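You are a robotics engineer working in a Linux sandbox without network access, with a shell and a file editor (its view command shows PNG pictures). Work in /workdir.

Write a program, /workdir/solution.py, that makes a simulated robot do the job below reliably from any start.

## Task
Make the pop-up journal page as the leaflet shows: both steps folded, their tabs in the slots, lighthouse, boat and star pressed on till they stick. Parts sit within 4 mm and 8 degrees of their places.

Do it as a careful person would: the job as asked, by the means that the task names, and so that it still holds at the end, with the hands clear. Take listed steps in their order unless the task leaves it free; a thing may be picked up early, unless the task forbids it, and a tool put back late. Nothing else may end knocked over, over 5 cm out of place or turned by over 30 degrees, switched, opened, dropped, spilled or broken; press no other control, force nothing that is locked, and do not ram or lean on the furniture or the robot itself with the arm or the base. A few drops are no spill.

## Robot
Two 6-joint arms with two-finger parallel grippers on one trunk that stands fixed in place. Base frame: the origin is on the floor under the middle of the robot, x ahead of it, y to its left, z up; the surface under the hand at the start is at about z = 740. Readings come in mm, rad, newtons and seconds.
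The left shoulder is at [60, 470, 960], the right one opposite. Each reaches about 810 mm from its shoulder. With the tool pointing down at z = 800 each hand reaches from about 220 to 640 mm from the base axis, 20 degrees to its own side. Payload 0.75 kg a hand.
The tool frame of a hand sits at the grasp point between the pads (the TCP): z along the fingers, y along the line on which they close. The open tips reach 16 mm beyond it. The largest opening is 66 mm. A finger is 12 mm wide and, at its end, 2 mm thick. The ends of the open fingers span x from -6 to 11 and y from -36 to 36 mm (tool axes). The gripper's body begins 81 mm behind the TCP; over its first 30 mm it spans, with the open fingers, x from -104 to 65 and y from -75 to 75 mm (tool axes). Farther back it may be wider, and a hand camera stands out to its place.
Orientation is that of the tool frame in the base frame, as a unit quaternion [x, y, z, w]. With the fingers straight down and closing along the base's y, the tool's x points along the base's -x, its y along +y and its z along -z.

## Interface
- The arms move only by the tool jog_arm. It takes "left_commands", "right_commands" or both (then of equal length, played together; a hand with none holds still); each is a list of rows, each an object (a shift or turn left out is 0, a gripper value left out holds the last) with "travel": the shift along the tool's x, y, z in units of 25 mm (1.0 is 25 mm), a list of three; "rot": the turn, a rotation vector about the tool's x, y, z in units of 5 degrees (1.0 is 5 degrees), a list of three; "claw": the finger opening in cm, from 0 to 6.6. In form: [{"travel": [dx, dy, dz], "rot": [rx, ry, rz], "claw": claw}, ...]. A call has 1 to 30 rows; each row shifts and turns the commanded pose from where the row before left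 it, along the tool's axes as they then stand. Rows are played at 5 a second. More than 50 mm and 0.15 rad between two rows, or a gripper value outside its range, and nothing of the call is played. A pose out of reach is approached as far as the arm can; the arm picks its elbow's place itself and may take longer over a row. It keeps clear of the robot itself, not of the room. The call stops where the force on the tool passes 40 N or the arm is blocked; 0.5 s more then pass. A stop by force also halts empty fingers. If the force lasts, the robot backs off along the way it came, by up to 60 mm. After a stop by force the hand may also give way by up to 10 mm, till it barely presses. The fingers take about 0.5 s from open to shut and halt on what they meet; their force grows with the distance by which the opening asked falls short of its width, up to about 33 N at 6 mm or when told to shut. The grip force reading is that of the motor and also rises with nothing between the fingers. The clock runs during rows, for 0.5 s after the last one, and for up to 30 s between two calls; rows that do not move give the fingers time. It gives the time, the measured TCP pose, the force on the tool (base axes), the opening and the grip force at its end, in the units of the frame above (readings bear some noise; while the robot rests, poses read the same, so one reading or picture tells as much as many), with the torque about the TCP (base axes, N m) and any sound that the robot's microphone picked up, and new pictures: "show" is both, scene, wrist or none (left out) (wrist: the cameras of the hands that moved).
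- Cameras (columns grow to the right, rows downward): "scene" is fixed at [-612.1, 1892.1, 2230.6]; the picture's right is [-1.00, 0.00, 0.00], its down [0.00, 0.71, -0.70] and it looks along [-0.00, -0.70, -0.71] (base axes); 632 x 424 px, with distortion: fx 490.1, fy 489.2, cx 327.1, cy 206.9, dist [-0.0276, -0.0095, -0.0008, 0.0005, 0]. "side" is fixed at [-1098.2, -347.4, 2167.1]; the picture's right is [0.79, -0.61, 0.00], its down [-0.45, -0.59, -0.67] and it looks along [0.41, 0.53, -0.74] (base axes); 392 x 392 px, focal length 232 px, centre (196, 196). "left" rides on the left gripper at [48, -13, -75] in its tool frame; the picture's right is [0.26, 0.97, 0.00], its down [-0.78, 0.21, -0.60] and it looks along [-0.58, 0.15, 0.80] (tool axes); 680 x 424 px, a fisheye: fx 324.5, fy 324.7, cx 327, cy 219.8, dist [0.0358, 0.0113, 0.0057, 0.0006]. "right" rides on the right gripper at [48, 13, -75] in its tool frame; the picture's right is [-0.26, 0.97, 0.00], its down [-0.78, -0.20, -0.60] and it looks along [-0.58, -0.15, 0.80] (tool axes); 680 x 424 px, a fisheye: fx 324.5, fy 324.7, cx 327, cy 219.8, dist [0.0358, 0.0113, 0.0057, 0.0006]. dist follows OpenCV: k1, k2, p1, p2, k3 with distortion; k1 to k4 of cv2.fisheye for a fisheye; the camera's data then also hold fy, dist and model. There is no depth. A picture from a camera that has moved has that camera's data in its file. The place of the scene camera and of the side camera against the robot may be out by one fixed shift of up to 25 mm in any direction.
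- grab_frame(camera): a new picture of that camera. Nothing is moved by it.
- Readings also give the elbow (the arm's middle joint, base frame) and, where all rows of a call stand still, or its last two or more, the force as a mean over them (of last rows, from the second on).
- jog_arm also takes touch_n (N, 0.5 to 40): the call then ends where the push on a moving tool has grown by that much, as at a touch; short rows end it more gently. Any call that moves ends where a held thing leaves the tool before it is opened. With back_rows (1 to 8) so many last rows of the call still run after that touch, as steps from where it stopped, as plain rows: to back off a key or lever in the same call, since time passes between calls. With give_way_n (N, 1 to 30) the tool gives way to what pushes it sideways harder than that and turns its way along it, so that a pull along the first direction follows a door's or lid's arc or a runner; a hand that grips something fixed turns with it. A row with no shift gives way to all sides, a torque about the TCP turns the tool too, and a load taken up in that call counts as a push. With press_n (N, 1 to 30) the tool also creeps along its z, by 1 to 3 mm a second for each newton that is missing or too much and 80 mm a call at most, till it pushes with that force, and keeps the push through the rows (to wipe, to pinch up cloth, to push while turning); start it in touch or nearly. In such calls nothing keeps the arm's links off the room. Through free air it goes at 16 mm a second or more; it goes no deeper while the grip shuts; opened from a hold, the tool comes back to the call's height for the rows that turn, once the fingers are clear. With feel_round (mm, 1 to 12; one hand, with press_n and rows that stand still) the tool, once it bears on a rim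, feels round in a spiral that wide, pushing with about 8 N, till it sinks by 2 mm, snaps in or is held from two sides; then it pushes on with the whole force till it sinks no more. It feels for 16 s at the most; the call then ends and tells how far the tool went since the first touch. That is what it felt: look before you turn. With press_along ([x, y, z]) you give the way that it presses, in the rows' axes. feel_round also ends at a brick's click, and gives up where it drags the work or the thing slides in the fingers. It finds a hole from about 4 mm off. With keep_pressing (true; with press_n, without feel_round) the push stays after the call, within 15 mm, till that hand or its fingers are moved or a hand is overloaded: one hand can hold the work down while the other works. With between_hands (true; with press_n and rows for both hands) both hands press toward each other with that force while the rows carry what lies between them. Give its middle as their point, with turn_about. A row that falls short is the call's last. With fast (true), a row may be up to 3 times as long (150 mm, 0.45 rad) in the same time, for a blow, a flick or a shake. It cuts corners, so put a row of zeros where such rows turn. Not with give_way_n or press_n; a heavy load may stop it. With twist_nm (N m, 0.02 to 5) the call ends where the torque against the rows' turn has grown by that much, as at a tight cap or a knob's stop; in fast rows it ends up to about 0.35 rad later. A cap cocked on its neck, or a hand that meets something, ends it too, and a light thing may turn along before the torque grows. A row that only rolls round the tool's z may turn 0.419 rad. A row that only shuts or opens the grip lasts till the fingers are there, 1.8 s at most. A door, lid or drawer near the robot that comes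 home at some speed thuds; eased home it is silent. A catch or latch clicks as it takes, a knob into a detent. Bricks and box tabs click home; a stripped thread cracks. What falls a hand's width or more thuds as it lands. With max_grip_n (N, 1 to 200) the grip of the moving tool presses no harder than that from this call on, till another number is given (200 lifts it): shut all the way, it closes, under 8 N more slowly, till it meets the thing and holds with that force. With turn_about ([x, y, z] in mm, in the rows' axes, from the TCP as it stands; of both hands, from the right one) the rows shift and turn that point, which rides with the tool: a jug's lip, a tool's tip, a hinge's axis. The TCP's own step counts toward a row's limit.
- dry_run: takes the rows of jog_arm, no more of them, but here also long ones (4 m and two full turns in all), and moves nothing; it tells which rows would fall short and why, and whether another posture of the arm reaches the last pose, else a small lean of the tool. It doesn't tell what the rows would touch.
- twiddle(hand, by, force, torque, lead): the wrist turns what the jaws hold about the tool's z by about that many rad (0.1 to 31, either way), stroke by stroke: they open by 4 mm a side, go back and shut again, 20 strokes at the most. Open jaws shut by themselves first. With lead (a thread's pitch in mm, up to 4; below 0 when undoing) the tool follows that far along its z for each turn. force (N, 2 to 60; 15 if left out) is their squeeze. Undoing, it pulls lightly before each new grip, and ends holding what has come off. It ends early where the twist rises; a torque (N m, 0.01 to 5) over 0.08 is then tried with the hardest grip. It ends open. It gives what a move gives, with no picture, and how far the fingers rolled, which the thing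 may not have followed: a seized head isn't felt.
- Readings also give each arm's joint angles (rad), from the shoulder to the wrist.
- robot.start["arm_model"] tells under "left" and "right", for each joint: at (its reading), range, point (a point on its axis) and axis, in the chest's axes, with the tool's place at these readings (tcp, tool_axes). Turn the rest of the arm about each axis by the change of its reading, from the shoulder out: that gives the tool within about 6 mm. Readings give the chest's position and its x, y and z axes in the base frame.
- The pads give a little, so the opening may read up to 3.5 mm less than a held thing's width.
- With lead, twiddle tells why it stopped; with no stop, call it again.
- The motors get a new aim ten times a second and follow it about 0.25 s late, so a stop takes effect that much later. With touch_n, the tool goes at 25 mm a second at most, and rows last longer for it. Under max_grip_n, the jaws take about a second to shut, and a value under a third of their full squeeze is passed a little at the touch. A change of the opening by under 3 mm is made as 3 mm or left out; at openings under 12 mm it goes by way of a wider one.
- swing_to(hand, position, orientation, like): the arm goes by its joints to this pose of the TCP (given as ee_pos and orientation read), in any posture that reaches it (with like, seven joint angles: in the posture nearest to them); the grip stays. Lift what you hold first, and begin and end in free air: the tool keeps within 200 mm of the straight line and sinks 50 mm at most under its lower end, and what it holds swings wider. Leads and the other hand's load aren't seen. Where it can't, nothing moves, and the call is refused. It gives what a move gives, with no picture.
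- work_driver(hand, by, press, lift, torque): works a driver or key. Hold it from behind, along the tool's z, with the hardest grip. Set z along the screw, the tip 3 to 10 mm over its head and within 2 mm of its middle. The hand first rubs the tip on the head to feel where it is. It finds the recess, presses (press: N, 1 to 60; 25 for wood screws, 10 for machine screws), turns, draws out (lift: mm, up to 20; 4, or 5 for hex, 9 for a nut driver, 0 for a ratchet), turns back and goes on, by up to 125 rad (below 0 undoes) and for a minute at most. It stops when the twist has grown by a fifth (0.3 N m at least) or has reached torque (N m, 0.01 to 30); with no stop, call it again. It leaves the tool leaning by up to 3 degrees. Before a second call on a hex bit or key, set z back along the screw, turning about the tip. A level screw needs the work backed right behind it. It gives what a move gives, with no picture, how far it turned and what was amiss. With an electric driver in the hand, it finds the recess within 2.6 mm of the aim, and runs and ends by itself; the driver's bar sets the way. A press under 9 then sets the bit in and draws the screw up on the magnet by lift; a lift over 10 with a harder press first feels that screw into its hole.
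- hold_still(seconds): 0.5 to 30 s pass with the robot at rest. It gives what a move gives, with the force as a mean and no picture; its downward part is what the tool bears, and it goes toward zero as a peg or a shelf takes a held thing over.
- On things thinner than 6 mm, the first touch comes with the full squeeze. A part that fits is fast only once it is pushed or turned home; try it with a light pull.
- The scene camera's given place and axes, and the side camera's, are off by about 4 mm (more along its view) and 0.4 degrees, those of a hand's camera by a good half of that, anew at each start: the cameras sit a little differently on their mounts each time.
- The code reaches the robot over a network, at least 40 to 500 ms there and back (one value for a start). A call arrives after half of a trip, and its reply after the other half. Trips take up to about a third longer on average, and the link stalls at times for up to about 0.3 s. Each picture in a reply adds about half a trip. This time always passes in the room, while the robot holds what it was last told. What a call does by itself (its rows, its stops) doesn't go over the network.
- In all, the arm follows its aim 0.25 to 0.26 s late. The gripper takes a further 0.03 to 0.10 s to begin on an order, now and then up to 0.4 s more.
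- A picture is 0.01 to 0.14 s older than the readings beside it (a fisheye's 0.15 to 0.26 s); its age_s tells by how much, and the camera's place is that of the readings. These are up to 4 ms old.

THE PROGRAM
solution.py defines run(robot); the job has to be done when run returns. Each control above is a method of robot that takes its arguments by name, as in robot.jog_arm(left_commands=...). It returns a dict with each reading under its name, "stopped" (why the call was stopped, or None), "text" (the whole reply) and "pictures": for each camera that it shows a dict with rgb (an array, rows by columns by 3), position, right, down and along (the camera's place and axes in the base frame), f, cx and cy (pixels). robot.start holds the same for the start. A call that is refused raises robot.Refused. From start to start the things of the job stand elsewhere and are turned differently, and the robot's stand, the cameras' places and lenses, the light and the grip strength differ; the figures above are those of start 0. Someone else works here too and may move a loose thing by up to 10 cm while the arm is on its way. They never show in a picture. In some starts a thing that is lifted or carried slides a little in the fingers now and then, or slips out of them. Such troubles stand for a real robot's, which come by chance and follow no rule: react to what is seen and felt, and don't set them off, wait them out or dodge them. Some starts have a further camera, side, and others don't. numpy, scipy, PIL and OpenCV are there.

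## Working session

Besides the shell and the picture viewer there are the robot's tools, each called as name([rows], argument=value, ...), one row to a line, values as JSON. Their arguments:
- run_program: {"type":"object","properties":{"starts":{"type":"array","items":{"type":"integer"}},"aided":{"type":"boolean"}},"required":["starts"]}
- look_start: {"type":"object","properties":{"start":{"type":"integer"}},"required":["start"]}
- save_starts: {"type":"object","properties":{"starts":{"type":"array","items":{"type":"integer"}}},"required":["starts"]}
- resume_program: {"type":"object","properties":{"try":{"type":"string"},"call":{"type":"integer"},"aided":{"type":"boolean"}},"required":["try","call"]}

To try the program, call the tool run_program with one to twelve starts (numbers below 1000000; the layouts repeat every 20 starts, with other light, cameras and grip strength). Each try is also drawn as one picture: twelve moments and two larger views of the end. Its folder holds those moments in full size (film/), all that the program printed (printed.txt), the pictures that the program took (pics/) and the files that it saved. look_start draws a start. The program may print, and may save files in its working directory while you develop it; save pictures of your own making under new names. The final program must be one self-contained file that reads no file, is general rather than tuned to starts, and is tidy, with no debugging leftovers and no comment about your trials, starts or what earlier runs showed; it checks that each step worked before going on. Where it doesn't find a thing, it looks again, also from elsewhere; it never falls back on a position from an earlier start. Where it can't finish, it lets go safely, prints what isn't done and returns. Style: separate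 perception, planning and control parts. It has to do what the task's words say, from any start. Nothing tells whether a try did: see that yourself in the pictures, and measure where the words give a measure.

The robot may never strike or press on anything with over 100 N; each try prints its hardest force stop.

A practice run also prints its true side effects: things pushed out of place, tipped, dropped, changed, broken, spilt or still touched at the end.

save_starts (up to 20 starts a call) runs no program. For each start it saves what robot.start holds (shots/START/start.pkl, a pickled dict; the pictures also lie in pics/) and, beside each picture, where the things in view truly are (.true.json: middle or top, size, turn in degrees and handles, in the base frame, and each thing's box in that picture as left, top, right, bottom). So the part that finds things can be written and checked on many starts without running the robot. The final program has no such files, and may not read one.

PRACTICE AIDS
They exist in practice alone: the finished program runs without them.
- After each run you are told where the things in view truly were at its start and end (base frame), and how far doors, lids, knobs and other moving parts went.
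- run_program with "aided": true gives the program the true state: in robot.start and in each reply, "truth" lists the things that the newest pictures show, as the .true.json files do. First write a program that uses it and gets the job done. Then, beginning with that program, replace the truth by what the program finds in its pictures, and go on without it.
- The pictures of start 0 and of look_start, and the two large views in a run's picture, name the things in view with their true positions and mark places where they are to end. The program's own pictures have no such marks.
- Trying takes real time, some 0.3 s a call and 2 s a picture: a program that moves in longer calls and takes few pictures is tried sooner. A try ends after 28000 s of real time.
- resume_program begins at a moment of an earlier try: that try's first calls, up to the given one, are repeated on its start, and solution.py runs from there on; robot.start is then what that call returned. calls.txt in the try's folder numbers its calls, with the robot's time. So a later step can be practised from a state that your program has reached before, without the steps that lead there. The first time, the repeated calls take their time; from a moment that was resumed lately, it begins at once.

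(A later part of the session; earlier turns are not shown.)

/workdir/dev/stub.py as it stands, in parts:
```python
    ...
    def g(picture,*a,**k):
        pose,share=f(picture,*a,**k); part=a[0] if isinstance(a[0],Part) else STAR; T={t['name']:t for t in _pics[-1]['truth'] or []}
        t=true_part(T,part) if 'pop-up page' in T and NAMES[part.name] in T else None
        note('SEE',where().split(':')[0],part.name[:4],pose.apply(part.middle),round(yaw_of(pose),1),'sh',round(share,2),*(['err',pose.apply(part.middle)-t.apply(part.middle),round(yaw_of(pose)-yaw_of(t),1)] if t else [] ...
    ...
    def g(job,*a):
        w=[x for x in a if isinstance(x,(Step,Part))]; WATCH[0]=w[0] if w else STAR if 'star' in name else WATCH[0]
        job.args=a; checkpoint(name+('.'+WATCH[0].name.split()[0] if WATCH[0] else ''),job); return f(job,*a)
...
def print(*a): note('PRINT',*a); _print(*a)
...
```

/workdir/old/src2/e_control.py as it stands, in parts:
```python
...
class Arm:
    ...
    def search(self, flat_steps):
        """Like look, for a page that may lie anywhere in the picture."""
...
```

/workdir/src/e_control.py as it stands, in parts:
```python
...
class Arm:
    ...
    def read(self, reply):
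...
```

run_program(starts=[18,44,67,29,33,52,75,81], aided=true)

```text
start 18: the program ran to its end; ended at 947 s after 481 calls; force stops 0; side effects: none; picture: runs/063_start18/film.png
truly, at the start (base frame, mm): gummed lighthouse cutout middle [352.0, 200.0, 796.0], turned -90.0 degrees; gummed boat cutout middle [350.0, -240.0, 783.0], turned -90.0 degrees; gummed paper star middle [450.0, 200.0, 779.0], turned -90.0 degrees; pop-up page middle [302.0, -20.0, 750.0], turned -90.0 degrees; pop-up page low step back middle [391.0, -72.0, 750.0], turned to 0.1 degrees (shut 90.0, open 0.0); pop-up project board middle [380.0, -20.0, 759.0], turned -90.0 degrees; pop-up page tall step back middle [398.0, 38.0, 750.0], turned to 0.1 degrees (shut 90.0, open 0.0); pop-up page tall step top middle [443.0, 38.0, 750.0], turned to 0.0 degrees (shut 90.0, open 0.0); pop-up page low step top middle [436.0, -72.0, 750.0], turned to 0.0 degrees (shut 90.0, open 0.0); pop-up page tall step face middle [488.0, 38.0, 750.0], turned to 0.0 degrees (shut 90.0, open 0.0); cotton cloth middle [548.0, 519.0, 759.0], its own corners [[619.0, 631.0, 755.0], [523.0, 595.0, 741.0], [414.0, 587.0, 741.0], [594.0, 413.0, 741.0]], 31% lying open; pop-up page low step face middle [481.0, -72.0, 750.0], turned to 0.0 degrees (shut 90.0, open 0.0); pop-up leaflet middle [660.0, 3.0, 873.0], turned -88.0 degrees
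truly, at the end (base frame, mm): gummed lighthouse cutout middle [283.0, 8.0, 753.0], turned -55.0 degrees; gummed boat cutout middle [287.0, -43.0, 753.0], turned -97.0 degrees; gummed paper star middle [278.0, 45.0, 752.0], turned -89.0 degrees; pop-up page tall step top middle [358.0, 42.0, 802.0], turned to 89.1 degrees (shut 90.0, open 0.0); pop-up page tall step face middle [340.0, 41.0, 776.0], turned to 91.5 degrees (shut 90.0, open 0.0); pop-up page tall step back middle [378.0, 42.0, 776.0], turned to 91.0 degrees (shut 90.0, open 0.0); pop-up page low step top middle [357.0, -68.0, 788.0], turned to 92.2 degrees (shut 90.0, open 0.0); pop-up page low step face middle [330.0, -69.0, 770.0], turned to 89.0 degrees (shut 90.0, open 0.0); pop-up page low step back middle [382.0, -67.0, 769.0], turned to 87.1 degrees (shut 90.0, open 0.0); cotton cloth middle [548.0, 519.0, 759.0], its own corners [[619.0, 631.0, 755.0], [523.0, 595.0, 741.0], [414.0, 587.0, 741.0], [594.0, 413.0, 741.0]], 31% lying open; pop-up page middle [310.0, -17.0, 750.0], turned -88.0 degrees; pop-up project board middle [382.0, -19.0, 759.0], turned -90.0 degrees
truly, parts that move: pop-up page low step back turns from 90 (shut) to 0 (open) degrees: 0.1 at the start, 0 to 94.2 on the way, 87.1 at the end; pop-up page tall step back turns from 90 (shut) to 0 (open) degrees: 0.1 at the start, 0 to 134.7 on the way, 91 at the end; pop-up page tall step top turns from 90 (shut) to 0 (open) degrees: 0 at the start, 0 to 109.3 on the way, 89.1 at the end; pop-up page low step top turns from 90 (shut) to 0 (open) degrees: 0 at the start, 0 to 110.5 on the way, 92.2 at the end; pop-up page tall step face turns from 90 (shut) to 0 (open) degrees: 0 at the start, 0 to 99.1 on the way, 91.5 at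 the end; pop-up page low step face turns from 90 (shut) to 0 (open) degrees: 0 at the start, 0 to 96.2 on the way, 89 at the end
The lighthouse sits 0.5 mm and 1.4 degrees off its place.
The boat sits 1.8 mm and 1.4 degrees off its place.
The star sits 0.9 mm and 0.6 degrees off its place.
The page is done.

start 44: the program ran to its end; ended at 953 s after 465 calls; force stops 0; side effects: none; picture: runs/063_start44/film.png
truly, at the start (base frame, mm): gummed lighthouse cutout middle [302.0, 250.0, 796.0], turned -90.0 degrees; gummed boat cutout middle [300.0, -190.0, 783.0], turned -90.0 degrees; gummed paper star middle [400.0, 250.0, 779.0], turned -90.0 degrees; cotton cloth middle [498.0, 569.0, 759.0], its own corners [[570.0, 681.0, 755.0], [473.0, 645.0, 741.0], [364.0, 637.0, 741.0], [544.0, 463.0, 741.0]], 31% lying open; pop-up page low step back middle [341.0, -22.0, 750.0], turned to 0.1 degrees (shut 90.0, open 0.0); pop-up page middle [252.0, 30.0, 750.0], turned -90.0 degrees; pop-up page low step top middle [386.0, -22.0, 750.0], turned to 0.0 degrees (shut 90.0, open 0.0); pop-up page tall step face middle [438.0, 88.0, 750.0], turned to 0.0 degrees (shut 90.0, open 0.0); pop-up project board middle [330.0, 30.0, 759.0], turned -90.0 degrees; pop-up page tall step top middle [393.0, 88.0, 750.0], turned to 0.0 degrees (shut 90.0, open 0.0); pop-up page tall step back middle [348.0, 88.0, 750.0], turned to 0.1 degrees (shut 90.0, open 0.0); pop-up page low step face middle [431.0, -22.0, 750.0], turned to 0.0 degrees (shut 90.0, open 0.0); pop-up leaflet middle [613.0, 23.0, 873.0], turned -88.0 degrees
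truly, at the end (base frame, mm): gummed lighthouse cutout middle [280.0, 89.0, 753.0], turned -89.0 degrees; gummed boat cutout middle [319.0, -7.0, 785.0], turned -91.0 degrees; gummed paper star middle [271.0, 95.0, 752.0], turned -90.0 degrees; pop-up page tall step top middle [351.0, 91.0, 802.0], turned to 88.5 degrees (shut 90.0, open 0.0); pop-up page tall step face middle [333.0, 91.0, 776.0], turned to 92.0 degrees (shut 90.0, open 0.0); pop-up page low step top middle [348.0, -19.0, 788.0], turned to 93.5 degrees (shut 90.0, open 0.0); pop-up page tall step back middle [371.0, 91.0, 776.0], turned to 91.4 degrees (shut 90.0, open 0.0); pop-up page low step face middle [321.0, -19.0, 769.0], turned to 87.6 degrees (shut 90.0, open 0.0); pop-up page low step back middle [373.0, -19.0, 769.0], turned to 86.6 degrees (shut 90.0, open 0.0); cotton cloth middle [498.0, 569.0, 759.0], its own corners [[570.0, 681.0, 755.0], [473.0, 645.0, 741.0], [364.0, 637.0, 741.0], [544.0, 463.0, 741.0]], 31% lying open; pop-up page middle [301.0, 33.0, 750.0], turned -90.0 degrees; pop-up project board middle [332.0, 30.0, 759.0], turned -90.0 degrees
truly, parts that move: pop-up page low step back turns from 90 (shut) to 0 (open) degrees: 0.1 at the start, 0 to 86.7 on the way, 86.6 at the end; pop-up page low step top turns from 90 (shut) to 0 (open) degrees: 0 at the start, 0 to 112.6 on the way, 93.5 at the end; pop-up page tall step face turns from 90 (shut) to 0 (open) degrees: 0 at the start, 0 to 96 on the way, 92 at the end; pop-up page tall step top turns from 90 (shut) to 0 (open) degrees: 0 at the start, 0 to 111.7 on the way, 88.5 at the end; pop-up page tall step back turns from 90 (shut) to 0 (open) degrees: 0.1 at the start, 0 to 131.9 on the way, 91.4 at the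 end; pop-up page low step face turns from 90 (shut) to 0 (open) degrees: 0 at the start, 0 to 99.2 on the way, 87.6 at the end
The lighthouse sits 0.8 mm and 2.0 degrees off its place.
The boat sits 2.0 mm and 2.0 degrees off its place.
The star sits 0.3 mm and 0.2 degrees off its place.
The page is done.

start 67: the program ran to its end; ended at 471 s after 212 calls; force stops 0; side effects: none; picture: runs/063_start67/film.png
truly, at the start (base frame, mm): gummed lighthouse cutout middle [402.0, 250.0, 796.0], turned -90.0 degrees; gummed boat cutout middle [400.0, -190.0, 783.0], turned -90.0 degrees; gummed paper star middle [500.0, 250.0, 779.0], turned -90.0 degrees; pop-up page middle [352.0, 30.0, 750.0], turned -90.0 degrees; pop-up page low step back middle [441.0, -22.0, 750.0], turned to 0.1 degrees (shut 90.0, open 0.0); pop-up project board middle [430.0, 30.0, 759.0], turned -90.0 degrees; pop-up page low step top middle [486.0, -22.0, 750.0], turned to 0.0 degrees (shut 90.0, open 0.0); pop-up page tall step back middle [448.0, 88.0, 750.0], turned to 0.1 degrees (shut 90.0, open 0.0); pop-up page low step face middle [531.0, -22.0, 750.0], turned to 0.0 degrees (shut 90.0, open 0.0); pop-up page tall step top middle [493.0, 88.0, 750.0], turned to 0.0 degrees (shut 90.0, open 0.0); pop-up page tall step face middle [538.0, 88.0, 750.0], turned to 0.0 degrees (shut 90.0, open 0.0); pop-up leaflet middle [712.0, 10.0, 873.0], turned -89.0 degrees
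truly, at the end (base frame, mm): gummed lighthouse cutout middle [321.0, 84.0, 752.0], turned -89.0 degrees; gummed boat cutout middle [401.0, -190.0, 783.0], turned -90.0 degrees; gummed paper star middle [501.0, 250.0, 779.0], turned -90.0 degrees; pop-up page tall step top middle [407.0, 86.0, 802.0], turned to 95.9 degrees (shut 90.0, open 0.0); pop-up page low step top middle [397.0, -24.0, 789.0], turned to 90.2 degrees (shut 90.0, open 0.0); pop-up page tall step face middle [387.0, 86.0, 776.0], turned to 85.0 degrees (shut 90.0, open 0.0); pop-up page tall step back middle [425.0, 86.0, 777.0], turned to 85.6 degrees (shut 90.0, open 0.0); pop-up page low step face middle [372.0, -24.0, 771.0], turned to 90.8 degrees (shut 90.0, open 0.0); pop-up page low step back middle [423.0, -24.0, 770.0], turned to 89.1 degrees (shut 90.0, open 0.0); cotton cloth middle [598.0, 569.0, 759.0], its own corners [[670.0, 681.0, 755.0], [573.0, 645.0, 741.0], [464.0, 637.0, 741.0], [644.0, 463.0, 741.0]], 31% lying open; pop-up page middle [353.0, 28.0, 751.0], turned -90.0 degrees; pop-up project board middle [431.0, 30.0, 759.0], turned -90.0 degrees
truly, parts that move: pop-up page low step back turns from 90 (shut) to 0 (open) degrees: 0.1 at the start, 0 to 89.1 on the way, 89.1 at the end; pop-up page low step top turns from 90 (shut) to 0 (open) degrees: 0 at the start, 0 to 113.5 on the way, 90.2 at the end; pop-up page tall step back turns from 90 (shut) to 0 (open) degrees: 0.1 at the start, 0 to 132.2 on the way, 85.6 at the end; pop-up page low step face turns from 90 (shut) to 0 (open) degrees: 0 at the start, 0 to 99.5 on the way, 90.8 at the end; pop-up page tall step top turns from 90 (shut) to 0 (open) degrees: 0 at the start, 0 to 109.9 on the way, 95.9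 at the end; pop-up page tall step face turns from 90 (shut) to 0 (open) degrees: 0 at the start, 0 to 95.7 on the way, 85 at the end
Stopped the lighthouse does not stand at its step

start 29: the program ran to its end; ended at 1152 s after 536 calls; force stops 0; side effects: none; picture: runs/063_start29/film.png
truly, at the start (base frame, mm): gummed lighthouse cutout middle [302.0, 150.0, 796.0], turned -90.0 degrees; gummed boat cutout middle [300.0, -290.0, 783.0], turned -90.0 degrees; gummed paper star middle [400.0, 150.0, 779.0], turned -90.0 degrees; pop-up page tall step top middle [393.0, -12.0, 750.0], turned to 0.0 degrees (shut 90.0, open 0.0); pop-up page tall step back middle [348.0, -12.0, 750.0], turned to 0.1 degrees (shut 90.0, open 0.0); pop-up page tall step face middle [438.0, -12.0, 750.0], turned to 0.0 degrees (shut 90.0, open 0.0); pop-up page low step back middle [341.0, -122.0, 750.0], turned to 0.1 degrees (shut 90.0, open 0.0); pop-up page low step top middle [386.0, -122.0, 750.0], turned to 0.0 degrees (shut 90.0, open 0.0); pop-up project board middle [330.0, -70.0, 759.0], turned -90.0 degrees; pop-up page middle [252.0, -70.0, 750.0], turned -90.0 degrees; pop-up page low step face middle [431.0, -122.0, 750.0], turned to 0.0 degrees (shut 90.0, open 0.0); pop-up leaflet middle [608.0, -64.0, 873.0], turned -90.0 degrees; cotton cloth middle [498.0, 469.0, 759.0], its own corners [[569.0, 581.0, 755.0], [473.0, 545.0, 741.0], [364.0, 537.0, 741.0], [544.0, 363.0, 741.0]], 31% lying open
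truly, at the end (base frame, mm): gummed lighthouse cutout middle [282.0, -12.0, 753.0], turned -90.0 degrees; gummed boat cutout middle [281.0, -111.0, 752.0], turned -91.0 degrees; gummed paper star middle [274.0, -4.0, 752.0], turned -91.0 degrees; pop-up page tall step top middle [354.0, -9.0, 802.0], turned to 89.4 degrees (shut 90.0, open 0.0); pop-up page tall step face middle [335.0, -9.0, 776.0], turned to 91.0 degrees (shut 90.0, open 0.0); pop-up page low step top middle [349.0, -119.0, 788.0], turned to 93.9 degrees (shut 90.0, open 0.0); pop-up page tall step back middle [373.0, -9.0, 776.0], turned to 90.6 degrees (shut 90.0, open 0.0); pop-up page low step face middle [322.0, -119.0, 769.0], turned to 87.2 degrees (shut 90.0, open 0.0); pop-up page low step back middle [374.0, -119.0, 769.0], turned to 86.0 degrees (shut 90.0, open 0.0); cotton cloth middle [498.0, 469.0, 759.0], its own corners [[569.0, 581.0, 755.0], [473.0, 545.0, 741.0], [364.0, 537.0, 741.0], [544.0, 363.0, 741.0]], 31% lying open; pop-up page middle [303.0, -67.0, 750.0], turned -90.0 degrees; pop-up project board middle [332.0, -70.0, 759.0], turned -90.0 degrees
truly, parts that move: pop-up page tall step top turns from 90 (shut) to 0 (open) degrees: 0 at the start, 0 to 111 on the way, 89.4 at the end; pop-up page tall step back turns from 90 (shut) to 0 (open) degrees: 0.1 at the start, 0 to 134.1 on the way, 90.6 at the end; pop-up page tall step face turns from 90 (shut) to 0 (open) degrees: 0 at the start, 0 to 96.2 on the way, 91 at the end; pop-up page low step back turns from 90 (shut) to 0 (open) degrees: 0.1 at the start, 0 to 89.4 on the way, 86 at the end; pop-up page low step top turns from 90 (shut) to 0 (open) degrees: 0 at the start, 0 to 111.2 on the way, 93.9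 at the end; pop-up page low step face turns from 90 (shut) to 0 (open) degrees: 0 at the start, 0 to 97.5 on the way, 87.2 at the end
The lighthouse sits 1.9 mm and 1.3 degrees off its place.
The boat sits 2.7 mm and 2.6 degrees off its place.
The star sits 1.9 mm and 0.4 degrees off its place.
The page is done.

start 33: the program ran to its end; ended at 455 s after 235 calls; force stops 0; side effects: none; picture: runs/063_start33/film.png
truly, at the start (base frame, mm): gummed lighthouse cutout middle [402.0, 200.0, 796.0], turned -90.0 degrees; gummed boat cutout middle [400.0, -240.0, 783.0], turned -90.0 degrees; gummed paper star middle [500.0, 200.0, 779.0], turned -90.0 degrees; pop-up page middle [352.0, -20.0, 750.0], turned -90.0 degrees; pop-up page tall step back middle [448.0, 38.0, 750.0], turned to 0.1 degrees (shut 90.0, open 0.0); pop-up page tall step top middle [493.0, 38.0, 750.0], turned to 0.0 degrees (shut 90.0, open 0.0); pop-up page low step back middle [441.0, -72.0, 750.0], turned to 0.1 degrees (shut 90.0, open 0.0); pop-up project board middle [430.0, -20.0, 759.0], turned -90.0 degrees; pop-up page tall step face middle [538.0, 38.0, 750.0], turned to 0.0 degrees (shut 90.0, open 0.0); pop-up page low step top middle [486.0, -72.0, 750.0], turned to 0.0 degrees (shut 90.0, open 0.0); pop-up page low step face middle [531.0, -72.0, 750.0], turned to 0.0 degrees (shut 90.0, open 0.0); pop-up leaflet middle [712.0, -14.0, 873.0], turned -91.0 degrees
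truly, at the end (base frame, mm): gummed lighthouse cutout middle [331.0, 41.0, 752.0], turned -91.0 degrees; gummed boat cutout middle [401.0, -239.0, 783.0], turned -90.0 degrees; gummed paper star middle [501.0, 201.0, 779.0], turned -90.0 degrees; pop-up page tall step top middle [405.0, 40.0, 802.0], turned to 88.7 degrees (shut 90.0, open 0.0); pop-up page tall step face middle [387.0, 40.0, 776.0], turned to 92.4 degrees (shut 90.0, open 0.0); pop-up page low step top middle [399.0, -70.0, 788.0], turned to 92.0 degrees (shut 90.0, open 0.0); pop-up page tall step back middle [425.0, 39.0, 776.0], turned to 91.4 degrees (shut 90.0, open 0.0); pop-up page low step face middle [373.0, -70.0, 770.0], turned to 88.5 degrees (shut 90.0, open 0.0); pop-up page low step back middle [425.0, -71.0, 769.0], turned to 87.3 degrees (shut 90.0, open 0.0); cotton cloth middle [598.0, 519.0, 759.0], its own corners [[670.0, 631.0, 755.0], [573.0, 595.0, 741.0], [464.0, 587.0, 741.0], [644.0, 413.0, 741.0]], 31% lying open; pop-up page middle [354.0, -18.0, 750.0], turned -91.0 degrees; pop-up project board middle [431.0, -19.0, 759.0], turned -90.0 degrees
truly, parts that move: pop-up page tall step back turns from 90 (shut) to 0 (open) degrees: 0.1 at the start, -0 to 131.9 on the way, 91.4 at the end; pop-up page tall step top turns from 90 (shut) to 0 (open) degrees: 0 at the start, 0 to 111.6 on the way, 88.7 at the end; pop-up page low step back turns from 90 (shut) to 0 (open) degrees: 0.1 at the start, 0 to 88 on the way, 87.3 at the end; pop-up page tall step face turns from 90 (shut) to 0 (open) degrees: 0 at the start, 0 to 98.7 on the way, 92.4 at the end; pop-up page low step top turns from 90 (shut) to 0 (open) degrees: 0 at the start, 0 to 112.3 on the way, 92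 at the end; pop-up page low step face turns from 90 (shut) to 0 (open) degrees: 0 at the start, 0 to 98.6 on the way, 88.5 at the end
Stopped the lighthouse does not stand at its step

start 52: the program ran to its end; ended at 553 s after 282 calls; force stops 0; side effects: none; picture: runs/063_start52/film.png
truly, at the start (base frame, mm): gummed lighthouse cutout middle [302.0, 200.0, 796.0], turned -90.0 degrees; gummed boat cutout middle [300.0, -240.0, 783.0], turned -90.0 degrees; gummed paper star middle [400.0, 200.0, 779.0], turned -90.0 degrees; pop-up page low step back middle [341.0, -72.0, 750.0], turned to 0.1 degrees (shut 90.0, open 0.0); pop-up page low step top middle [386.0, -72.0, 750.0], turned to 0.0 degrees (shut 90.0, open 0.0); pop-up page low step face middle [431.0, -72.0, 750.0], turned to 0.0 degrees (shut 90.0, open 0.0); pop-up project board middle [330.0, -20.0, 759.0], turned -90.0 degrees; pop-up page middle [252.0, -20.0, 750.0], turned -90.0 degrees; pop-up page tall step back middle [348.0, 38.0, 750.0], turned to 0.1 degrees (shut 90.0, open 0.0); pop-up page tall step top middle [393.0, 38.0, 750.0], turned to 0.0 degrees (shut 90.0, open 0.0); pop-up page tall step face middle [438.0, 38.0, 750.0], turned to 0.0 degrees (shut 90.0, open 0.0); pop-up leaflet middle [605.0, -20.0, 873.0], turned -90.0 degrees; cotton cloth middle [498.0, 519.0, 759.0], its own corners [[570.0, 631.0, 755.0], [473.0, 595.0, 741.0], [364.0, 587.0, 741.0], [544.0, 413.0, 741.0]], 31% lying open
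truly, at the end (base frame, mm): gummed lighthouse cutout middle [324.0, 37.0, 798.0], turned -90.0 degrees; gummed boat cutout middle [271.0, -75.0, 752.0], turned -88.0 degrees; gummed paper star middle [401.0, 200.0, 779.0], turned -90.0 degrees; pop-up page tall step top middle [345.0, 37.0, 802.0], turned to 89.1 degrees (shut 90.0, open 0.0); pop-up page low step top middle [339.0, -73.0, 789.0], turned to 91.2 degrees (shut 90.0, open 0.0); pop-up page tall step face middle [327.0, 37.0, 777.0], turned to 92.0 degrees (shut 90.0, open 0.0); pop-up page tall step back middle [364.0, 37.0, 776.0], turned to 90.3 degrees (shut 90.0, open 0.0); pop-up page low step face middle [313.0, -73.0, 771.0], turned to 90.2 degrees (shut 90.0, open 0.0); pop-up page low step back middle [364.0, -74.0, 769.0], turned to 87.3 degrees (shut 90.0, open 0.0); cotton cloth middle [498.0, 519.0, 759.0], its own corners [[570.0, 631.0, 755.0], [473.0, 595.0, 741.0], [364.0, 587.0, 741.0], [544.0, 413.0, 741.0]], 31% lying open; pop-up page middle [294.0, -21.0, 750.0], turned -90.0 degrees; pop-up project board middle [331.0, -20.0, 759.0], turned -90.0 degrees
truly, parts that move: pop-up page low step back turns from 90 (shut) to 0 (open) degrees: 0.1 at the start, 0 to 87.4 on the way, 87.3 at the end; pop-up page low step top turns from 90 (shut) to 0 (open) degrees: 0 at the start, -0.1 to 110.5 on the way, 91.2 at the end; pop-up page low step face turns from 90 (shut) to 0 (open) degrees: 0 at the start, 0 to 97.4 on the way, 90.2 at the end; pop-up page tall step back turns from 90 (shut) to 0 (open) degrees: 0.1 at the start, 0 to 133.4 on the way, 90.3 at the end; pop-up page tall step top turns from 90 (shut) to 0 (open) degrees: 0 at the start, 0 to 109.7 on the way, 89.1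 at the end; pop-up page tall step face turns from 90 (shut) to 0 (open) degrees: 0 at the start, 0 to 97.1 on the way, 92 at the end
The lighthouse sits 0.2 mm and 0.8 degrees off its place.
Stopped the boat does not stand at its step

start 75: the program ran to its end; ended at 1150 s after 493 calls; force stops 0; side effects: none; picture: runs/063_start75/film.png
truly, at the start (base frame, mm): gummed lighthouse cutout middle [352.0, 200.0, 796.0], turned -90.0 degrees; gummed boat cutout middle [350.0, -240.0, 783.0], turned -90.0 degrees; gummed paper star middle [450.0, 200.0, 779.0], turned -90.0 degrees; pop-up page middle [302.0, -20.0, 750.0], turned -90.0 degrees; pop-up page low step back middle [391.0, -72.0, 750.0], turned to 0.1 degrees (shut 90.0, open 0.0); pop-up project board middle [380.0, -20.0, 759.0], turned -90.0 degrees; pop-up page tall step back middle [398.0, 38.0, 750.0], turned to 0.1 degrees (shut 90.0, open 0.0); pop-up page low step top middle [436.0, -72.0, 750.0], turned to 0.0 degrees (shut 90.0, open 0.0); pop-up page tall step top middle [443.0, 38.0, 750.0], turned to 0.0 degrees (shut 90.0, open 0.0); pop-up page low step face middle [481.0, -72.0, 750.0], turned to 0.0 degrees (shut 90.0, open 0.0); pop-up page tall step face middle [488.0, 38.0, 750.0], turned to 0.0 degrees (shut 90.0, open 0.0)
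truly, at the end (base frame, mm): gummed lighthouse cutout middle [341.0, 41.0, 798.0], turned -87.0 degrees; gummed boat cutout middle [290.0, -55.0, 752.0], turned -92.0 degrees; gummed paper star middle [280.0, 44.0, 752.0], turned -89.0 degrees; pop-up page tall step top middle [363.0, 43.0, 803.0], turned to 89.2 degrees (shut 90.0, open 0.0); pop-up page tall step face middle [344.0, 43.0, 778.0], turned to 91.6 degrees (shut 90.0, open 0.0); pop-up page tall step back middle [381.0, 44.0, 776.0], turned to 88.8 degrees (shut 90.0, open 0.0); pop-up page low step top middle [358.0, -67.0, 788.0], turned to 92.0 degrees (shut 90.0, open 0.0); pop-up page low step face middle [332.0, -67.0, 769.0], turned to 89.4 degrees (shut 90.0, open 0.0); pop-up page low step back middle [383.0, -66.0, 769.0], turned to 88.2 degrees (shut 90.0, open 0.0); cotton cloth middle [548.0, 519.0, 759.0], its own corners [[620.0, 631.0, 755.0], [523.0, 595.0, 741.0], [414.0, 587.0, 741.0], [594.0, 413.0, 741.0]], 31% lying open; pop-up page middle [312.0, -16.0, 750.0], turned -89.0 degrees; pop-up project board middle [383.0, -19.0, 759.0], turned -90.0 degrees
truly, parts that move: pop-up page low step back turns from 90 (shut) to 0 (open) degrees: 0.1 at the start, 0 to 88.5 on the way, 88.2 at the end; pop-up page tall step back turns from 90 (shut) to 0 (open) degrees: 0.1 at the start, 0 to 131.8 on the way, 88.8 at the end; pop-up page low step top turns from 90 (shut) to 0 (open) degrees: 0 at the start, 0 to 112.4 on the way, 92 at the end; pop-up page tall step top turns from 90 (shut) to 0 (open) degrees: 0 at the start, 0 to 110 on the way, 89.2 at the end; pop-up page low step face turns from 90 (shut) to 0 (open) degrees: 0 at the start, 0 to 100.1 on the way, 89.4 at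 the end; pop-up page tall step face turns from 90 (shut) to 0 (open) degrees: 0 at the start, 0 to 95.1 on the way, 91.6 at the end
The lighthouse sits 2.1 mm and 1.9 degrees off its place.
The boat sits 1.6 mm and 1.3 degrees off its place.
The star sits 1.6 mm and 0.2 degrees off its place.
The page is done.

start 81: the program ran to its end; ended at 1132 s after 519 calls; force stops 0; side effects: none; picture: runs/063_start81/film.png
truly, at the start (base frame, mm): gummed lighthouse cutout middle [302.0, 250.0, 796.0], turned -90.0 degrees; gummed boat cutout middle [300.0, -190.0, 783.0], turned -90.0 degrees; gummed paper star middle [400.0, 250.0, 779.0], turned -90.0 degrees; pop-up page low step back middle [341.0, -22.0, 750.0], turned to 0.1 degrees (shut 90.0, open 0.0); pop-up page low step top middle [386.0, -22.0, 750.0], turned to 0.0 degrees (shut 90.0, open 0.0); pop-up page low step face middle [431.0, -22.0, 750.0], turned to 0.0 degrees (shut 90.0, open 0.0); pop-up project board middle [330.0, 30.0, 759.0], turned -90.0 degrees; pop-up page middle [252.0, 30.0, 750.0], turned -90.0 degrees; pop-up page tall step back middle [348.0, 88.0, 750.0], turned to 0.1 degrees (shut 90.0, open 0.0); pop-up page tall step top middle [393.0, 88.0, 750.0], turned to 0.0 degrees (shut 90.0, open 0.0); pop-up page tall step face middle [438.0, 88.0, 750.0], turned to 0.0 degrees (shut 90.0, open 0.0); pop-up leaflet middle [605.0, 30.0, 873.0], turned -90.0 degrees
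truly, at the end (base frame, mm): gummed lighthouse cutout middle [280.0, 89.0, 753.0], turned -92.0 degrees; gummed boat cutout middle [274.0, -5.0, 752.0], turned -96.0 degrees; gummed paper star middle [270.0, 95.0, 752.0], turned -92.0 degrees; pop-up page tall step top middle [351.0, 88.0, 803.0], turned to 88.1 degrees (shut 90.0, open 0.0); pop-up page tall step face middle [333.0, 89.0, 778.0], turned to 92.7 degrees (shut 90.0, open 0.0); pop-up page low step top middle [341.0, -21.0, 788.0], turned to 91.2 degrees (shut 90.0, open 0.0); pop-up page tall step back middle [370.0, 88.0, 776.0], turned to 89.9 degrees (shut 90.0, open 0.0); pop-up page low step face middle [316.0, -21.0, 769.0], turned to 90.3 degrees (shut 90.0, open 0.0); pop-up page low step back middle [367.0, -22.0, 769.0], turned to 89.0 degrees (shut 90.0, open 0.0); cotton cloth middle [498.0, 569.0, 759.0], its own corners [[569.0, 681.0, 755.0], [473.0, 645.0, 741.0], [364.0, 637.0, 741.0], [544.0, 463.0, 741.0]], 31% lying open; pop-up page middle [299.0, 32.0, 750.0], turned -92.0 degrees; pop-up project board middle [333.0, 30.0, 759.0], turned -90.0 degrees
truly, parts that move: pop-up page low step back turns from 90 (shut) to 0 (open) degrees: 0.1 at the start, 0 to 89.3 on the way, 89 at the end; pop-up page low step top turns from 90 (shut) to 0 (open) degrees: 0 at the start, 0 to 111.2 on the way, 91.2 at the end; pop-up page low step face turns from 90 (shut) to 0 (open) degrees: 0 at the start, 0 to 97.4 on the way, 90.3 at the end; pop-up page tall step back turns from 90 (shut) to 0 (open) degrees: 0.1 at the start, 0 to 133 on the way, 89.9 at the end; pop-up page tall step top turns from 90 (shut) to 0 (open) degrees: 0 at the start, 0 to 110.9 on the way, 88.1 at the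 end; pop-up page tall step face turns from 90 (shut) to 0 (open) degrees: 0 at the start, 0 to 100.9 on the way, 92.7 at the end
The lighthouse sits 0.8 mm and 0.3 degrees off its place.
The boat sits 1.4 mm and 0.6 degrees off its place.
The star sits 0.9 mm and 0.4 degrees off its place.
The page is done.
```

```bash
cd /workdir; grep -h STICK runs/063_start*/notes.txt | cut -c1-200; for s in 67 33 52; do echo == $s; awk '/checkpoint stand_cutout/{buf=""} {buf=buf"\n"$0} END{print buf}' runs/063_start$s/notes.txt | grep -v ' look \|room\|hold:\|let_up\|unhold\|let_go\|view_cutout:\|press_down' | sed -E 's/ pg[-0-9,]+//; s/_cutout//' | head -26 | cut -c1-125; done
```

```text
STICK lighthouse plain 0.5N:tip1,part0,yaw2 1.0N:tip2,part0,yaw2 1.5N:tip2,part1,yaw2 2.0N:tip2,part1,yaw2 3.0N:tip2,part1,yaw2 4.0N:tip3,part0,yaw2 6.0N:tip21,part78,yaw2
STICK boat plain 0.5N:tip1,part1,yaw2 1.0N:tip3,part1,yaw2 1.5N:tip3,part1,yaw2 2.0N:tip3,part1,yaw2 3.0N:tip3,part1,yaw2 4.0N:tip3,part0,yaw1 6.0N:tip4,part0,yaw2 9.0N:tip26,part58,yaw2
STICK lighthouse plain 0.5N:tip1,part0,yaw-1 1.0N:tip1,part1,yaw-1 1.5N:tip1,part1,yaw0 2.0N:tip4,part2,yaw0 3.0N:tip8,part5,yaw0
STICK boat plain 0.5N:tip1,part1,yaw0 1.0N:tip1,part1,yaw0 1.5N:tip1,part0,yaw0 2.0N:tip1,part0,yaw0 3.0N:tip10,part9,yaw0
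STICK lighthouse plain 0.5N:tip2,part2,yaw0 1.0N:tip4,part2,yaw0 1.5N:tip5,part3,yaw0 2.0N:tip6,part4,yaw0
STICK boat plain 0.5N:tip2,part0,yaw0 1.0N:tip2,part1,yaw0 1.5N:tip2,part1,yaw0 2.0N:tip2,part1,yaw0 3.0N:tip2,part1,yaw0 4.0N:tip14,part11,yaw0
STICK lighthouse extra 0.5N:tip1,part0,yaw1 1.0N:tip1,part0,yaw1 1.5N:tip1,part0,yaw1 2.0N:tip1,part0,yaw1 3.0N:tip1,part0,yaw1 4.0N:tip9,part5,yaw1
STICK boat extra 0.5N:tip1,part0,yaw1 1.0N:tip1,part0,yaw1 1.5N:tip1,part0,yaw1 2.0N:tip1,part0,yaw1 3.0N:tip1,part0,yaw1 4.0N:tip13,part53,yaw1
STICK lighthouse extra 0.5N:tip0,part0,yaw-1 1.0N:tip1,part1,yaw-1 1.5N:tip1,part1,yaw-1 2.0N:tip3,part2,yaw-1 3.0N:tip5,part3,yaw-1 4.0N:tip9,part5,yaw-1
STICK boat extra 0.5N:tip2,part1,yaw-2 1.0N:tip2,part2,yaw-2 1.5N:tip2,part1,yaw-2 2.0N:tip2,part1,yaw-2 3.0N:tip2,part1,yaw-2 4.0N:tip2,part1,yaw-2 6.0N:tip17,part54,yaw-2
== 67

checkpoint stand.lighthouse 188
#189 stand:292 l [29 58 75] m [-0 0.6 0.3] w 1.1 g19 [20.1 57.9 3.5] yaw 1.0 tilt 84 [87 91 90]
#190 stand:295 l [29 57 72] m [-0.2 -0.8 1.5] w 1.1 g20 [20.1 57 0.5] yaw 0.0 tilt 84 [87 91 90]
#191 stand:297 l [29 57 72] m [-0 -0.7 1.4] w 1.1 g19 [20.1 57 0.5] yaw 0.0 tilt 84 [87 91 90]
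#192 shear_off:308 l [29 57 70] m [0.1 -0.8 -0.1] w 8.1 g0 [20.5 57.1 -0.3] yaw -1.0 tilt 82 [87 91 90]
#193 shear_off:309 l [29 58 61] m [-0.7 0.7 -1.9] w 8.1 g0 [20.6 57.1 -0.2] yaw -1.0 tilt 81 [87 91 90]
#194 shear_off:310 l [28 60 56] m [-1.3 2.4 -2.9] w 24.1 g0 [20.4 57 0.4] yaw 0.0 tilt 77 [87 91 90]
#195 shear_off:311 l [33 57 64] m [1.5 -0 -0.5] w 54.4 g0 [19.5 56.1 0.7] yaw 1.0 tilt 98 [86 96 85]
#196 shear_off:312 l [32 59 109] m [0.5 1.4 -1.7] w 54.4 g0 [15 56.8 0.2] yaw 1.0 tilt 180 [86 96 85]
SEE view ligh [32.9 61.9 46.3] 1.3 sh 0.0 err [64.9 5.9 46.1] 0.3
SEE view ligh [37.3 61.2 45.6] 0.1 sh 0.0 err [69.3 5.2 45.4] -0.9
PRINT Stopped the lighthouse does not stand at its step
== 33

checkpoint stand.lighthouse 186
#187 stand:292 l [26 58 73] m [0.6 2 -0.3] w 0.8 g26 [19.1 59.1 2.5] yaw -1.0 tilt 84 [91 88 92]
#188 stand:293 l [25 56 73] m [-1.3 0.5 0.4] w 0.8 g26 [17.1 57 3.5] yaw 0.0 tilt 84 [91 88 92]
#189 stand:295 l [25 56 71] m [-0.8 -0 1.6] w 0.8 g26 [16.3 58.1 0.6] yaw -1.0 tilt 83 [91 88 92]
#190 stand:297 l [25 56 71] m [-0.7 -0.1 1.6] w 0.8 g26 [16.3 58.1 0.6] yaw -1.0 tilt 83 [91 88 92]
#191 shear_off:308 l [24 57 66] m [-1.6 1.5 -2.8] w 7.8 g0 [16.6 58.1 -0.2] yaw -1.0 tilt 81 [91 88 92]
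#192 shear_off:309 l [25 56 61] m [-0.8 -0.2 0.5] w 7.8 g0 [16.8 58.1 -0.1] yaw -1.0 tilt 80 [91 88 92]
#193 shear_off:310 l [24 56 57] m [-2.3 0.1 -0.5] w 23.8 g0 [17.6 58.2 0.6] yaw -1.0 tilt 76 [91 88 92]
#194 shear_off:311 l [28 57 62] m [-1 0.6 -1.1] w 53.5 g0 [17.6 58.2 0.6] yaw -1.0 tilt 76 [91 88 92]
#195 shear_off:312 l [29 56 108] m [0.4 0.4 -0.6] w 53.5 g0 [17.6 58.2 0.6] yaw -1.0 tilt 76 [91 88 92]
SEE view ligh [28 57.7 46.6] 0.4 sh 1.0 err [-1 -0.3 0.4] 1.4
checkpoint press.lighthouse 199
#200 press:344 l [-34 59 115] m [0.3 -0.1 0.4] w 65.5 g0 [17.6 58.2 0.6] yaw -1.0 tilt 76 [91 88 92]
#201 press:344 l [52 57 113] m [1.2 -1.3 -2 ] w 59.6 g0 [17.6 58.2 0.6] yaw -1.0 tilt 76 [91 88 92]
#202 press:344 l [51 58 105] m [0.3 -0.3 -1.5] w 59.6 g0 [17.6 58.2 0.6] yaw -1.0 tilt 76 [91 88 92]
#210 press:346 l [50 59 61] m [-0.7 1.4 1.3] w 59.6 g0 [16.6 57.2 0.6] yaw -1.0 tilt 76 [91 88 92]
#211 press:348 l [50 60 24] m [-0.6 2.3 -1.8] w 59.6 g0 [15.6 58.5 0.6] yaw 0.0 tilt 76 [91 88 92]
#212 press:349 l [51 61 24] m [0.4 3 -2.4] w 40.6 g27 [29.6 57.5 0.2] yaw 0.0 tilt 92 [91 89 92]
#213 press:350 l [52 61 24] m [0.6 3.1 -2.4] w 40.6 g26 [29.6 58.5 0.2] yaw 0.0 tilt 92 [91 89 92]
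#214 press:351 l [52 61 24] m [0.6 3.2 -2.4] w 40.6 g26 [30.6 58.5 0.2] yaw 0.0 tilt 92 [91 89 92]
#215 press:352 l [52 61 24] m [0.9 3.4 -2.4] w 40.6 g27 [30.6 58.5 0.2] yaw 0.0 tilt 92 [91 89 92]
#216 press:353 l [52 63 22] m [0.6 4.7 -3.5] w 60.5 g0 [30.8 58.4 0.2] yaw 0.0 tilt 102 [91 89 92]
#217 press:354 l [51 57 116] m [-0.3 -0.8 -0.1] w 60.5 g0 [22 58.6 1.2] yaw 0.0 tilt 180 [91 89 92]
SEE view ligh [27 60.8 46.9] 0.4 sh 0.0 err [51.1 2.2 45.7] 0.4
SEE view ligh [31.1 60.7 46.9] 1.6 sh 0.0 err [55.1 2.1 45.7] 1.6
== 52

checkpoint stand.boat 259
#260 stand:292 r [14 -53 59] m [0.4 0.2 0.5] w 0.8 g33 [8.6 -52 4.3] yaw -1.0 tilt 86 [87 91 90]
#261 stand:295 r [13 -53 56] m [-0.8 0.4 1.6] w 0.8 g33 [7.6 -52 1.3] yaw -1.0 tilt 86 [87 91 90]
#262 stand:297 r [13 -53 56] m [-0.9 0.2 1.3] w 0.8 g33 [7.6 -52 1.3] yaw -1.0 tilt 86 [87 91 90]
#263 shear_off:308 r [13 -53 54] m [-0.7 0.1 -0.7] w 7.7 g0 [15.6 -52 0.2] yaw 2.0 tilt 91 [87 91 90]
#264 shear_off:309 r [13 -53 47] m [-1.5 0 0 ] w 7.7 g0 [14.6 -52 0.2] yaw 2.0 tilt 91 [87 91 90]
#265 shear_off:310 r [13 -53 43] m [-1.5 0.2 0.1] w 24.1 g0 [14.5 -52.8 -0.2] yaw 2.0 tilt 101 [87 91 90]
#266 shear_off:311 r [17 -52 50] m [0.7 1.1 1 ] w 54.0 g0 [14.6 -52.6 0.3] yaw 2.0 tilt 110 [87 91 90]
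#267 shear_off:312 r [17 -53 95] m [0.3 0.5 0.1] w 54.0 g0 [11 -52.8 1.2] yaw 2.0 tilt 180 [87 91 90]
SEE view boat [14.2 -62.9 34.1] 2.5 sh 0.0 err [37.2 -8.9 32.9] 0.5
SEE view boat [12.1 -61.5 34.3] -0.4 sh 0.04 err [35.1 -7.5 33.1] -2.4
PRINT Stopped the boat does not stand at its step
```

```bash
cd /workdir; python3 - <<'E'
import re,glob
for r in sorted(glob.glob('runs/063_start*/notes.txt')):
    L=open(r).read().split('\n')
    out=[]
    for i,l in enumerate(L):
        if 'press_cutout:352' in l:
            def f(l):
                m=re.search(r' m \[([^]]*)\] w ([\d.]+) g(\d+) pg\S+ \[([^]]*)\] yaw (\S+) tilt (\d+) (\[.*?\])',l); return m.groups()
            j=next(k for k in range(i,0,-1) if 'press_cutout:348' in L[k]); k=next(k for k in range(i,len(L)) if 'press_cutout:353' in L[k])
            a,b,c=f(L[j]),f(l),f(L[k])
            out.append(f"  {l.split()[2]} before m[{a[0]}] t{a[5]} | squeezed m[{b[0]}] w{b[1]} g{b[2]} t{b[5]} {b[6]} | open m[{c[0]}] t{c[5]} {c[6]}")
        if l.startswith('STICK'): out.append('  '+l.split()[1]+' let go at '+l.split()[-1][:4])
    print(r[5:16]); print('\n'.join(out))
E
```

```text
063_start18
  l before m[-2.4 -0.4 -1.8] t80 | squeezed m[-0.6 0.2 -1.8] w40.6 g24 t92 [91 89 92] | open m[-1.1 -0 -2.3] t92 [91 89 92]
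  r before m[-4.3 3.6 1.5] t63 | squeezed m[-0.9 1.8 2.3] w56.3 g22 t83 [88 92 89] | open m[-1.1 0.8 1.6] t89 [87 92 89]
  lighthouse let go at 6.0N
  boat let go at 9.0N
063_start29
  l before m[1 0.9 -0.6] t82 | squeezed m[1 1.5 -1.6] w40.7 g24 t92 [91 90 92] | open m[-0.2 1.8 -2.4] t92 [91 90 92]
  r before m[0.1 -0.9 -1.1] t84 | squeezed m[1.5 -1.9 -1 ] w55.1 g24 t87 [85 95 87] | open m[-1.2 -0.3 -1.3] t87 [85 95 87]
  r before m[-1.4 -1.4 -1.2] t87 | squeezed m[1.2 -2.1 -1 ] w54.7 g25 t88 [86 94 88] | open m[-0.9 -1.8 -1.2] t88 [86 94 88]
  lighthouse let go at 3.0N
  boat let go at 3.0N
063_start33
  l before m[-0.6 2.3 -1.8] t76 | squeezed m[0.9 3.4 -2.4] w40.6 g27 t92 [91 89 92] | open m[0.6 4.7 -3.5] t102 [91 89 92]
063_start44
  l before m[-1.5 -0.1 -1.4] t78 | squeezed m[-0.7 0.3 -1.7] w40.6 g22 t93 [92 89 92] | open m[-2 1.7 -2.8] t93 [92 89 92]
  r before m[-0.5 -1.3 -0.8] t81 | squeezed m[2.5 -2.3 -0.8] w54.7 g23 t88 [87 94 88] | open m[-0.9 -0.6 -1 ] t88 [87 94 88]
  lighthouse let go at 2.0N
  boat let go at 4.0N
063_start52
  l before m[0.4 0.4 0.3] t80 | squeezed m[0.5 1 -1.4] w40.6 g22 t91 [90 89 92] | open m[-0 0.7 -1.8] t92 [90 89 92]
063_start67

063_start75
  l before m[2.3 1.9 -1.2] t77 | squeezed m[2.5 2.8 -2 ] w40.6 g22 t89 [88 91 90] | open m[3 3.4 -2.9] t89 [88 91 90]
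  r before m[-2.1 -1.1 -0.7] t76 | squeezed m[1.1 -2.3 -0.8] w54.6 g23 t90 [88 92 89] | open m[-0.7 -1.7 -1.1] t89 [88 92 89]
  l before m[-0 -0.1 -0.1] t88 | squeezed m[0.9 2.3 0.1] w40.3 g33 t90 [89 89 92] | open m[-3.4 1.1 -0.4] t90 [89 89 92]
  lighthouse let go at 4.0N
  r before m[-1.5 -0.9 -1.2] t89 | squeezed m[-0.6 -2.2 -0.3] w54.4 g33 t90 [88 92 90] | open m[-1.3 -1.9 -0.3] t90 [88 92 90]
  boat let go at 4.0N
063_start81
  l before m[1 1.9 -1.7] t78 | squeezed m[1.4 2 -1.7] w40.6 g22 t91 [90 89 92] | open m[1.5 1.9 -1.7] t91 [90 89 92]
  r before m[-0.2 0.1 0.2] t78 | squeezed m[0.6 -1.1 -0.6] w54.7 g22 t91 [89 91 90] | open m[-0.5 -1.9 -0.9] t91 [89 91 90]
  l before m[-0.4 2 -1.2] t90 | squeezed m[1 3.7 -0.9] w40.3 g33 t91 [90 88 93] | open m[-0.2 1.7 -0.1] t91 [90 88 93]
  lighthouse let go at 4.0N
  r before m[-2.3 0.3 -0.6] t90 | squeezed m[0.7 -2.7 -0.3] w54.4 g33 t91 [89 91 90] | open m[-1.5 -1.3 0.4] t91 [89 91 90]
  boat let go at 6.0N
```

```bash
cd /workdir; ls; ls dev; ls runs/063_start67/film | head -20
```

```text
__pycache__
dev
old
pics
runs
shots
solution.py
src
start0
a1.py
a2.py
a3.pkl
a3.py
a4.py
a5.py
c.sh
c1.py
c2.py
coll.py
dbg.py
e1.py
e10.py
e11.py
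e12.py
e13.py
e14.py
e15.py
e16.py
e17.py
e18.py
e19.py
e2.py
e20.py
e21.py
e22.py
e3.py
e4.py
e5.py
e6.py
e7.py
e8.py
e9.py
ed.py
f.sh
f1.py
f2.py
f3.py
fit0.py
g1.py
g2.py
g3.py
g4.py
g5.py
g6.py
geo.py
kin.py
kin0.py
lg.py
lib.py
lib0.py
m1.py
m2.pkl
m2.py
mk.sh
mont.py
n.sh
plot.py
s.sh
stub.py
t.sh
t1.py
t10.py
t11.py
t12.py
t13.py
t14.py
t15.py
t16.py
t17.py
t18.py
t2.py
t3.py
t4.py
t5.py
t6.py
t7.py
t8.py
t9.py
v.sh
views.py
w.sh
x.sh
00_0s.png
01_31s.png
02_61s.png
03_79s.png
04_106s.png
05_135s.png
06_173s.png
07_217s.png
08_269s.png
09_318s.png
10_396s.png
11_471s.png
```

```bash
cd /workdir; sed -n '/checkpoint stand_cutout.boat/,/PRINT The boat/p' runs/063_start18/notes.txt | grep -v ' look \|room\|hold:\|let_up\|unhold\|let_go\|view_cutout:\|press_down' | sed -E 's/_cutout//' | cut -c1-135; echo; for s in 44 18; do sed -n '/PRINT The page is done/,/STICK light/p' runs/063_start$s/notes.txt | tail -16 | grep '^#' | sed -E 's/^#[0-9]+ //' | awk 'NR%2==0' | cut -c1-110; echo; done
```

```text
checkpoint stand.boat 263
#264 stand:292 r [16 -51 59] m [0.9 0.3 -1 ] w 0.9 g31 pg304,-19,1 [11.7 -51.2 3.3] yaw -1.0 tilt 86 [85 94 86]
#265 stand:295 r [15 -53 57] m [-0.2 -1.4 0.6] w 0.9 g31 pg304,-19,1 [10.7 -53.2 0.3] yaw -1.0 tilt 86 [85 94 86]
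#266 stand:297 r [15 -53 57] m [-0 -1.4 0.6] w 0.9 g31 pg304,-19,1 [10.7 -53.2 0.3] yaw -1.0 tilt 86 [85 94 86]
#267 stand:301 r [16 -51 57] m [0.6 -1 0.7] w 0.9 g31 pg304,-19,1 [11.1 -52.2 0.3] yaw -1.0 tilt 85 [85 94 86]
#268 stand:297 r [15 -50 57] m [-0 -0.4 0.7] w 0.9 g31 pg304,-19,1 [10.7 -51.2 0.3] yaw -1.0 tilt 86 [85 94 86]
#269 shear_off:308 r [15 -51 57] m [-0.3 -0.5 0.8] w 7.7 g0 pg304,-19,1 [12.7 -51.5 0.3] yaw 5.0 tilt 86 [85 94 86]
#270 shear_off:309 r [14 -53 47] m [-1.5 -2.5 -1.7] w 7.7 g0 pg304,-19,1 [12.2 -51.5 0.3] yaw 4.0 tilt 85 [85 94 86]
#271 shear_off:310 r [14 -54 41] m [-2.5 -4.4 -3.5] w 23.7 g0 pg304,-19,1 [13.2 -51.5 0.3] yaw 4.0 tilt 85 [85 94 86]
#272 shear_off:311 r [18 -51 50] m [-0.4 -1.3 -0.2] w 54.3 g0 pg308,-20,3 [0.9 -50.9 0.9] yaw 0.0 tilt 63 [85 94 86]
#273 shear_off:312 r [19 -52 97] m [0.8 -2 0.1] w 54.3 g0 pg308,-20,3 [0.9 -50.9 0.9] yaw 0.0 tilt 63 [85 94 86]
SEE view boat [21.4 -51.4 33.2] -0.4 sh 0.74 err [5.1 -0.5 2 ] -0.4
checkpoint press.boat 277
#278 press:344 r [-55 -48 115] m [-1.1 1.5 -0 ] w 66.0 g0 pg308,-20,3 [0.9 -50.9 0.9] yaw 0.0 tilt 63 [85 94 86]
#279 press:344 r [51 -53 116] m [1.5 -1.4 1.4] w 66.0 g0 pg308,-20,3 [0.9 -50.9 0.9] yaw 0.0 tilt 63 [85 94 86]
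#280 press:344 r [51 -52 91] m [1.7 -0.5 -0.5] w 66.0 g0 pg308,-20,3 [0.9 -50.9 0.9] yaw 0.0 tilt 63 [85 94 86]
#288 press:346 r [50 -54 46] m [0.4 -1.6 -0 ] w 66.0 g0 pg309,-20,3 [-0.1 -50.9 0.9] yaw 0.0 tilt 63 [85 94 86]
#289 press:348 r [43 -48 20] m [-4.3 3.6 1.5] w 66.0 g0 pg309,-20,3 [-0.1 -51.9 0.9] yaw 0.0 tilt 63 [85 94 86]
#290 press:349 r [44 -48 21] m [-2.7 3.6 1.7] w 58.6 g23 pg309,-20,3 [9.1 -51 0.2] yaw 0.0 tilt 76 [87 93 86]
#291 press:350 r [44 -48 21] m [-2.4 3.6 1.7] w 57.9 g21 pg309,-20,3 [10.3 -51 -0.1] yaw 0.0 tilt 78 [87 93 86]
#292 press:351 r [43 -50 21] m [-1 2.5 2 ] w 57.3 g19 pg308,-21,2 [11.3 -50.6 0.7] yaw 0.0 tilt 80 [88 93 86]
#293 press:352 r [43 -50 21] m [-0.9 1.8 2.3] w 56.3 g22 pg308,-22,2 [13.1 -50.6 0.5] yaw 0.0 tilt 83 [88 92 89]
#294 press:353 r [43 -51 21] m [-1.1 0.8 1.6] w 66.0 g0 pg308,-22,2 [17.6 -50.7 0.2] yaw 0.0 tilt 89 [87 92 89]
#295 press:354 r [42 -50 109] m [-1.5 1.9 0.5] w 66.0 g0 pg308,-22,2 [17.6 -50.7 0.2] yaw 0.0 tilt 89 [87 92 89]
SEE view boat [17.6 -50.7 33.9] -0.5 sh 1.0 err [-0.7 0 -0.3] -0.5
PRINT The boat sits 1.8 mm and 1.4 degrees off its place.

l [31 94 59] m [1.3 -0.5 1 ] w 0.0 g25 pg299,35,0 [30.6 57 1.2] yaw 0.0 tilt 92 [92 89 92]
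l [30 93 59] m [0.4 -1.1 1.1] w 0.0 g25 pg299,35,0 [30.6 57 1.2] yaw 0.0 tilt 92 [92 88 92]
l [30 93 59] m [-0.2 -1.1 0.6] w 0.0 g25 pg299,35,0 [30.6 57 1.2] yaw 0.0 tilt 92 [92 88 92]
l [30 87 58] m [0.3 -1.4 -0.5] w 0.0 g25 pg299,35,0 [29.6 57 0.2] yaw 0.0 tilt 92 [92 88 92]
l [30 85 59] m [0.3 -3.7 0.5] w 0.0 g25 pg299,35,0 [30.5 56 1.3] yaw 0.0 tilt 93 [92 88 92]
l [30 84 59] m [-0 -4.7 0.7] w 0.0 g25 pg299,35,0 [30.5 55 1.3] yaw 0.0 tilt 93 [92 88 92]
l [30 83 59] m [0.4 -5.7 1 ] w 0.0 g25 pg299,35,0 [30.5 54 1.3] yaw 0.0 tilt 93 [92 88 92]

l [30 88 59] m [-0.3 -0.8 1.4] w 0.0 g21 pg307,-19,2 [31.7 58 1.2] yaw 0.0 tilt 92 [91 89 92]
l [30 87 60] m [0.1 -2.2 1.9] w 0.0 g22 pg307,-19,2 [31.7 58 1.2] yaw 0.0 tilt 92 [91 89 92]
l [30 87 60] m [0.2 -2.3 2.1] w 0.0 g22 pg308,-19,2 [30.7 58 1.2] yaw 0.0 tilt 92 [91 89 92]
l [30 87 60] m [0.4 -2.3 2.1] w 0.0 g21 pg308,-19,2 [30.7 58 1.2] yaw 0.0 tilt 92 [91 89 92]
l [30 87 60] m [0.6 -2.3 2.1] w 0.0 g21 pg308,-19,2 [30.7 58 1.2] yaw 0.0 tilt 92 [91 89 92]
l [31 87 60] m [0.8 -2.4 2 ] w 0.0 g21 pg308,-19,2 [31.7 58 1.2] yaw 0.0 tilt 92 [91 89 92]
l [18 68 64] m [-11.5 -20.7 5.7] w 0.0 g21 pg308,-19,2 [14.3 52.5 0.6] yaw 33.0 tilt 178 [91 89 92]
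```

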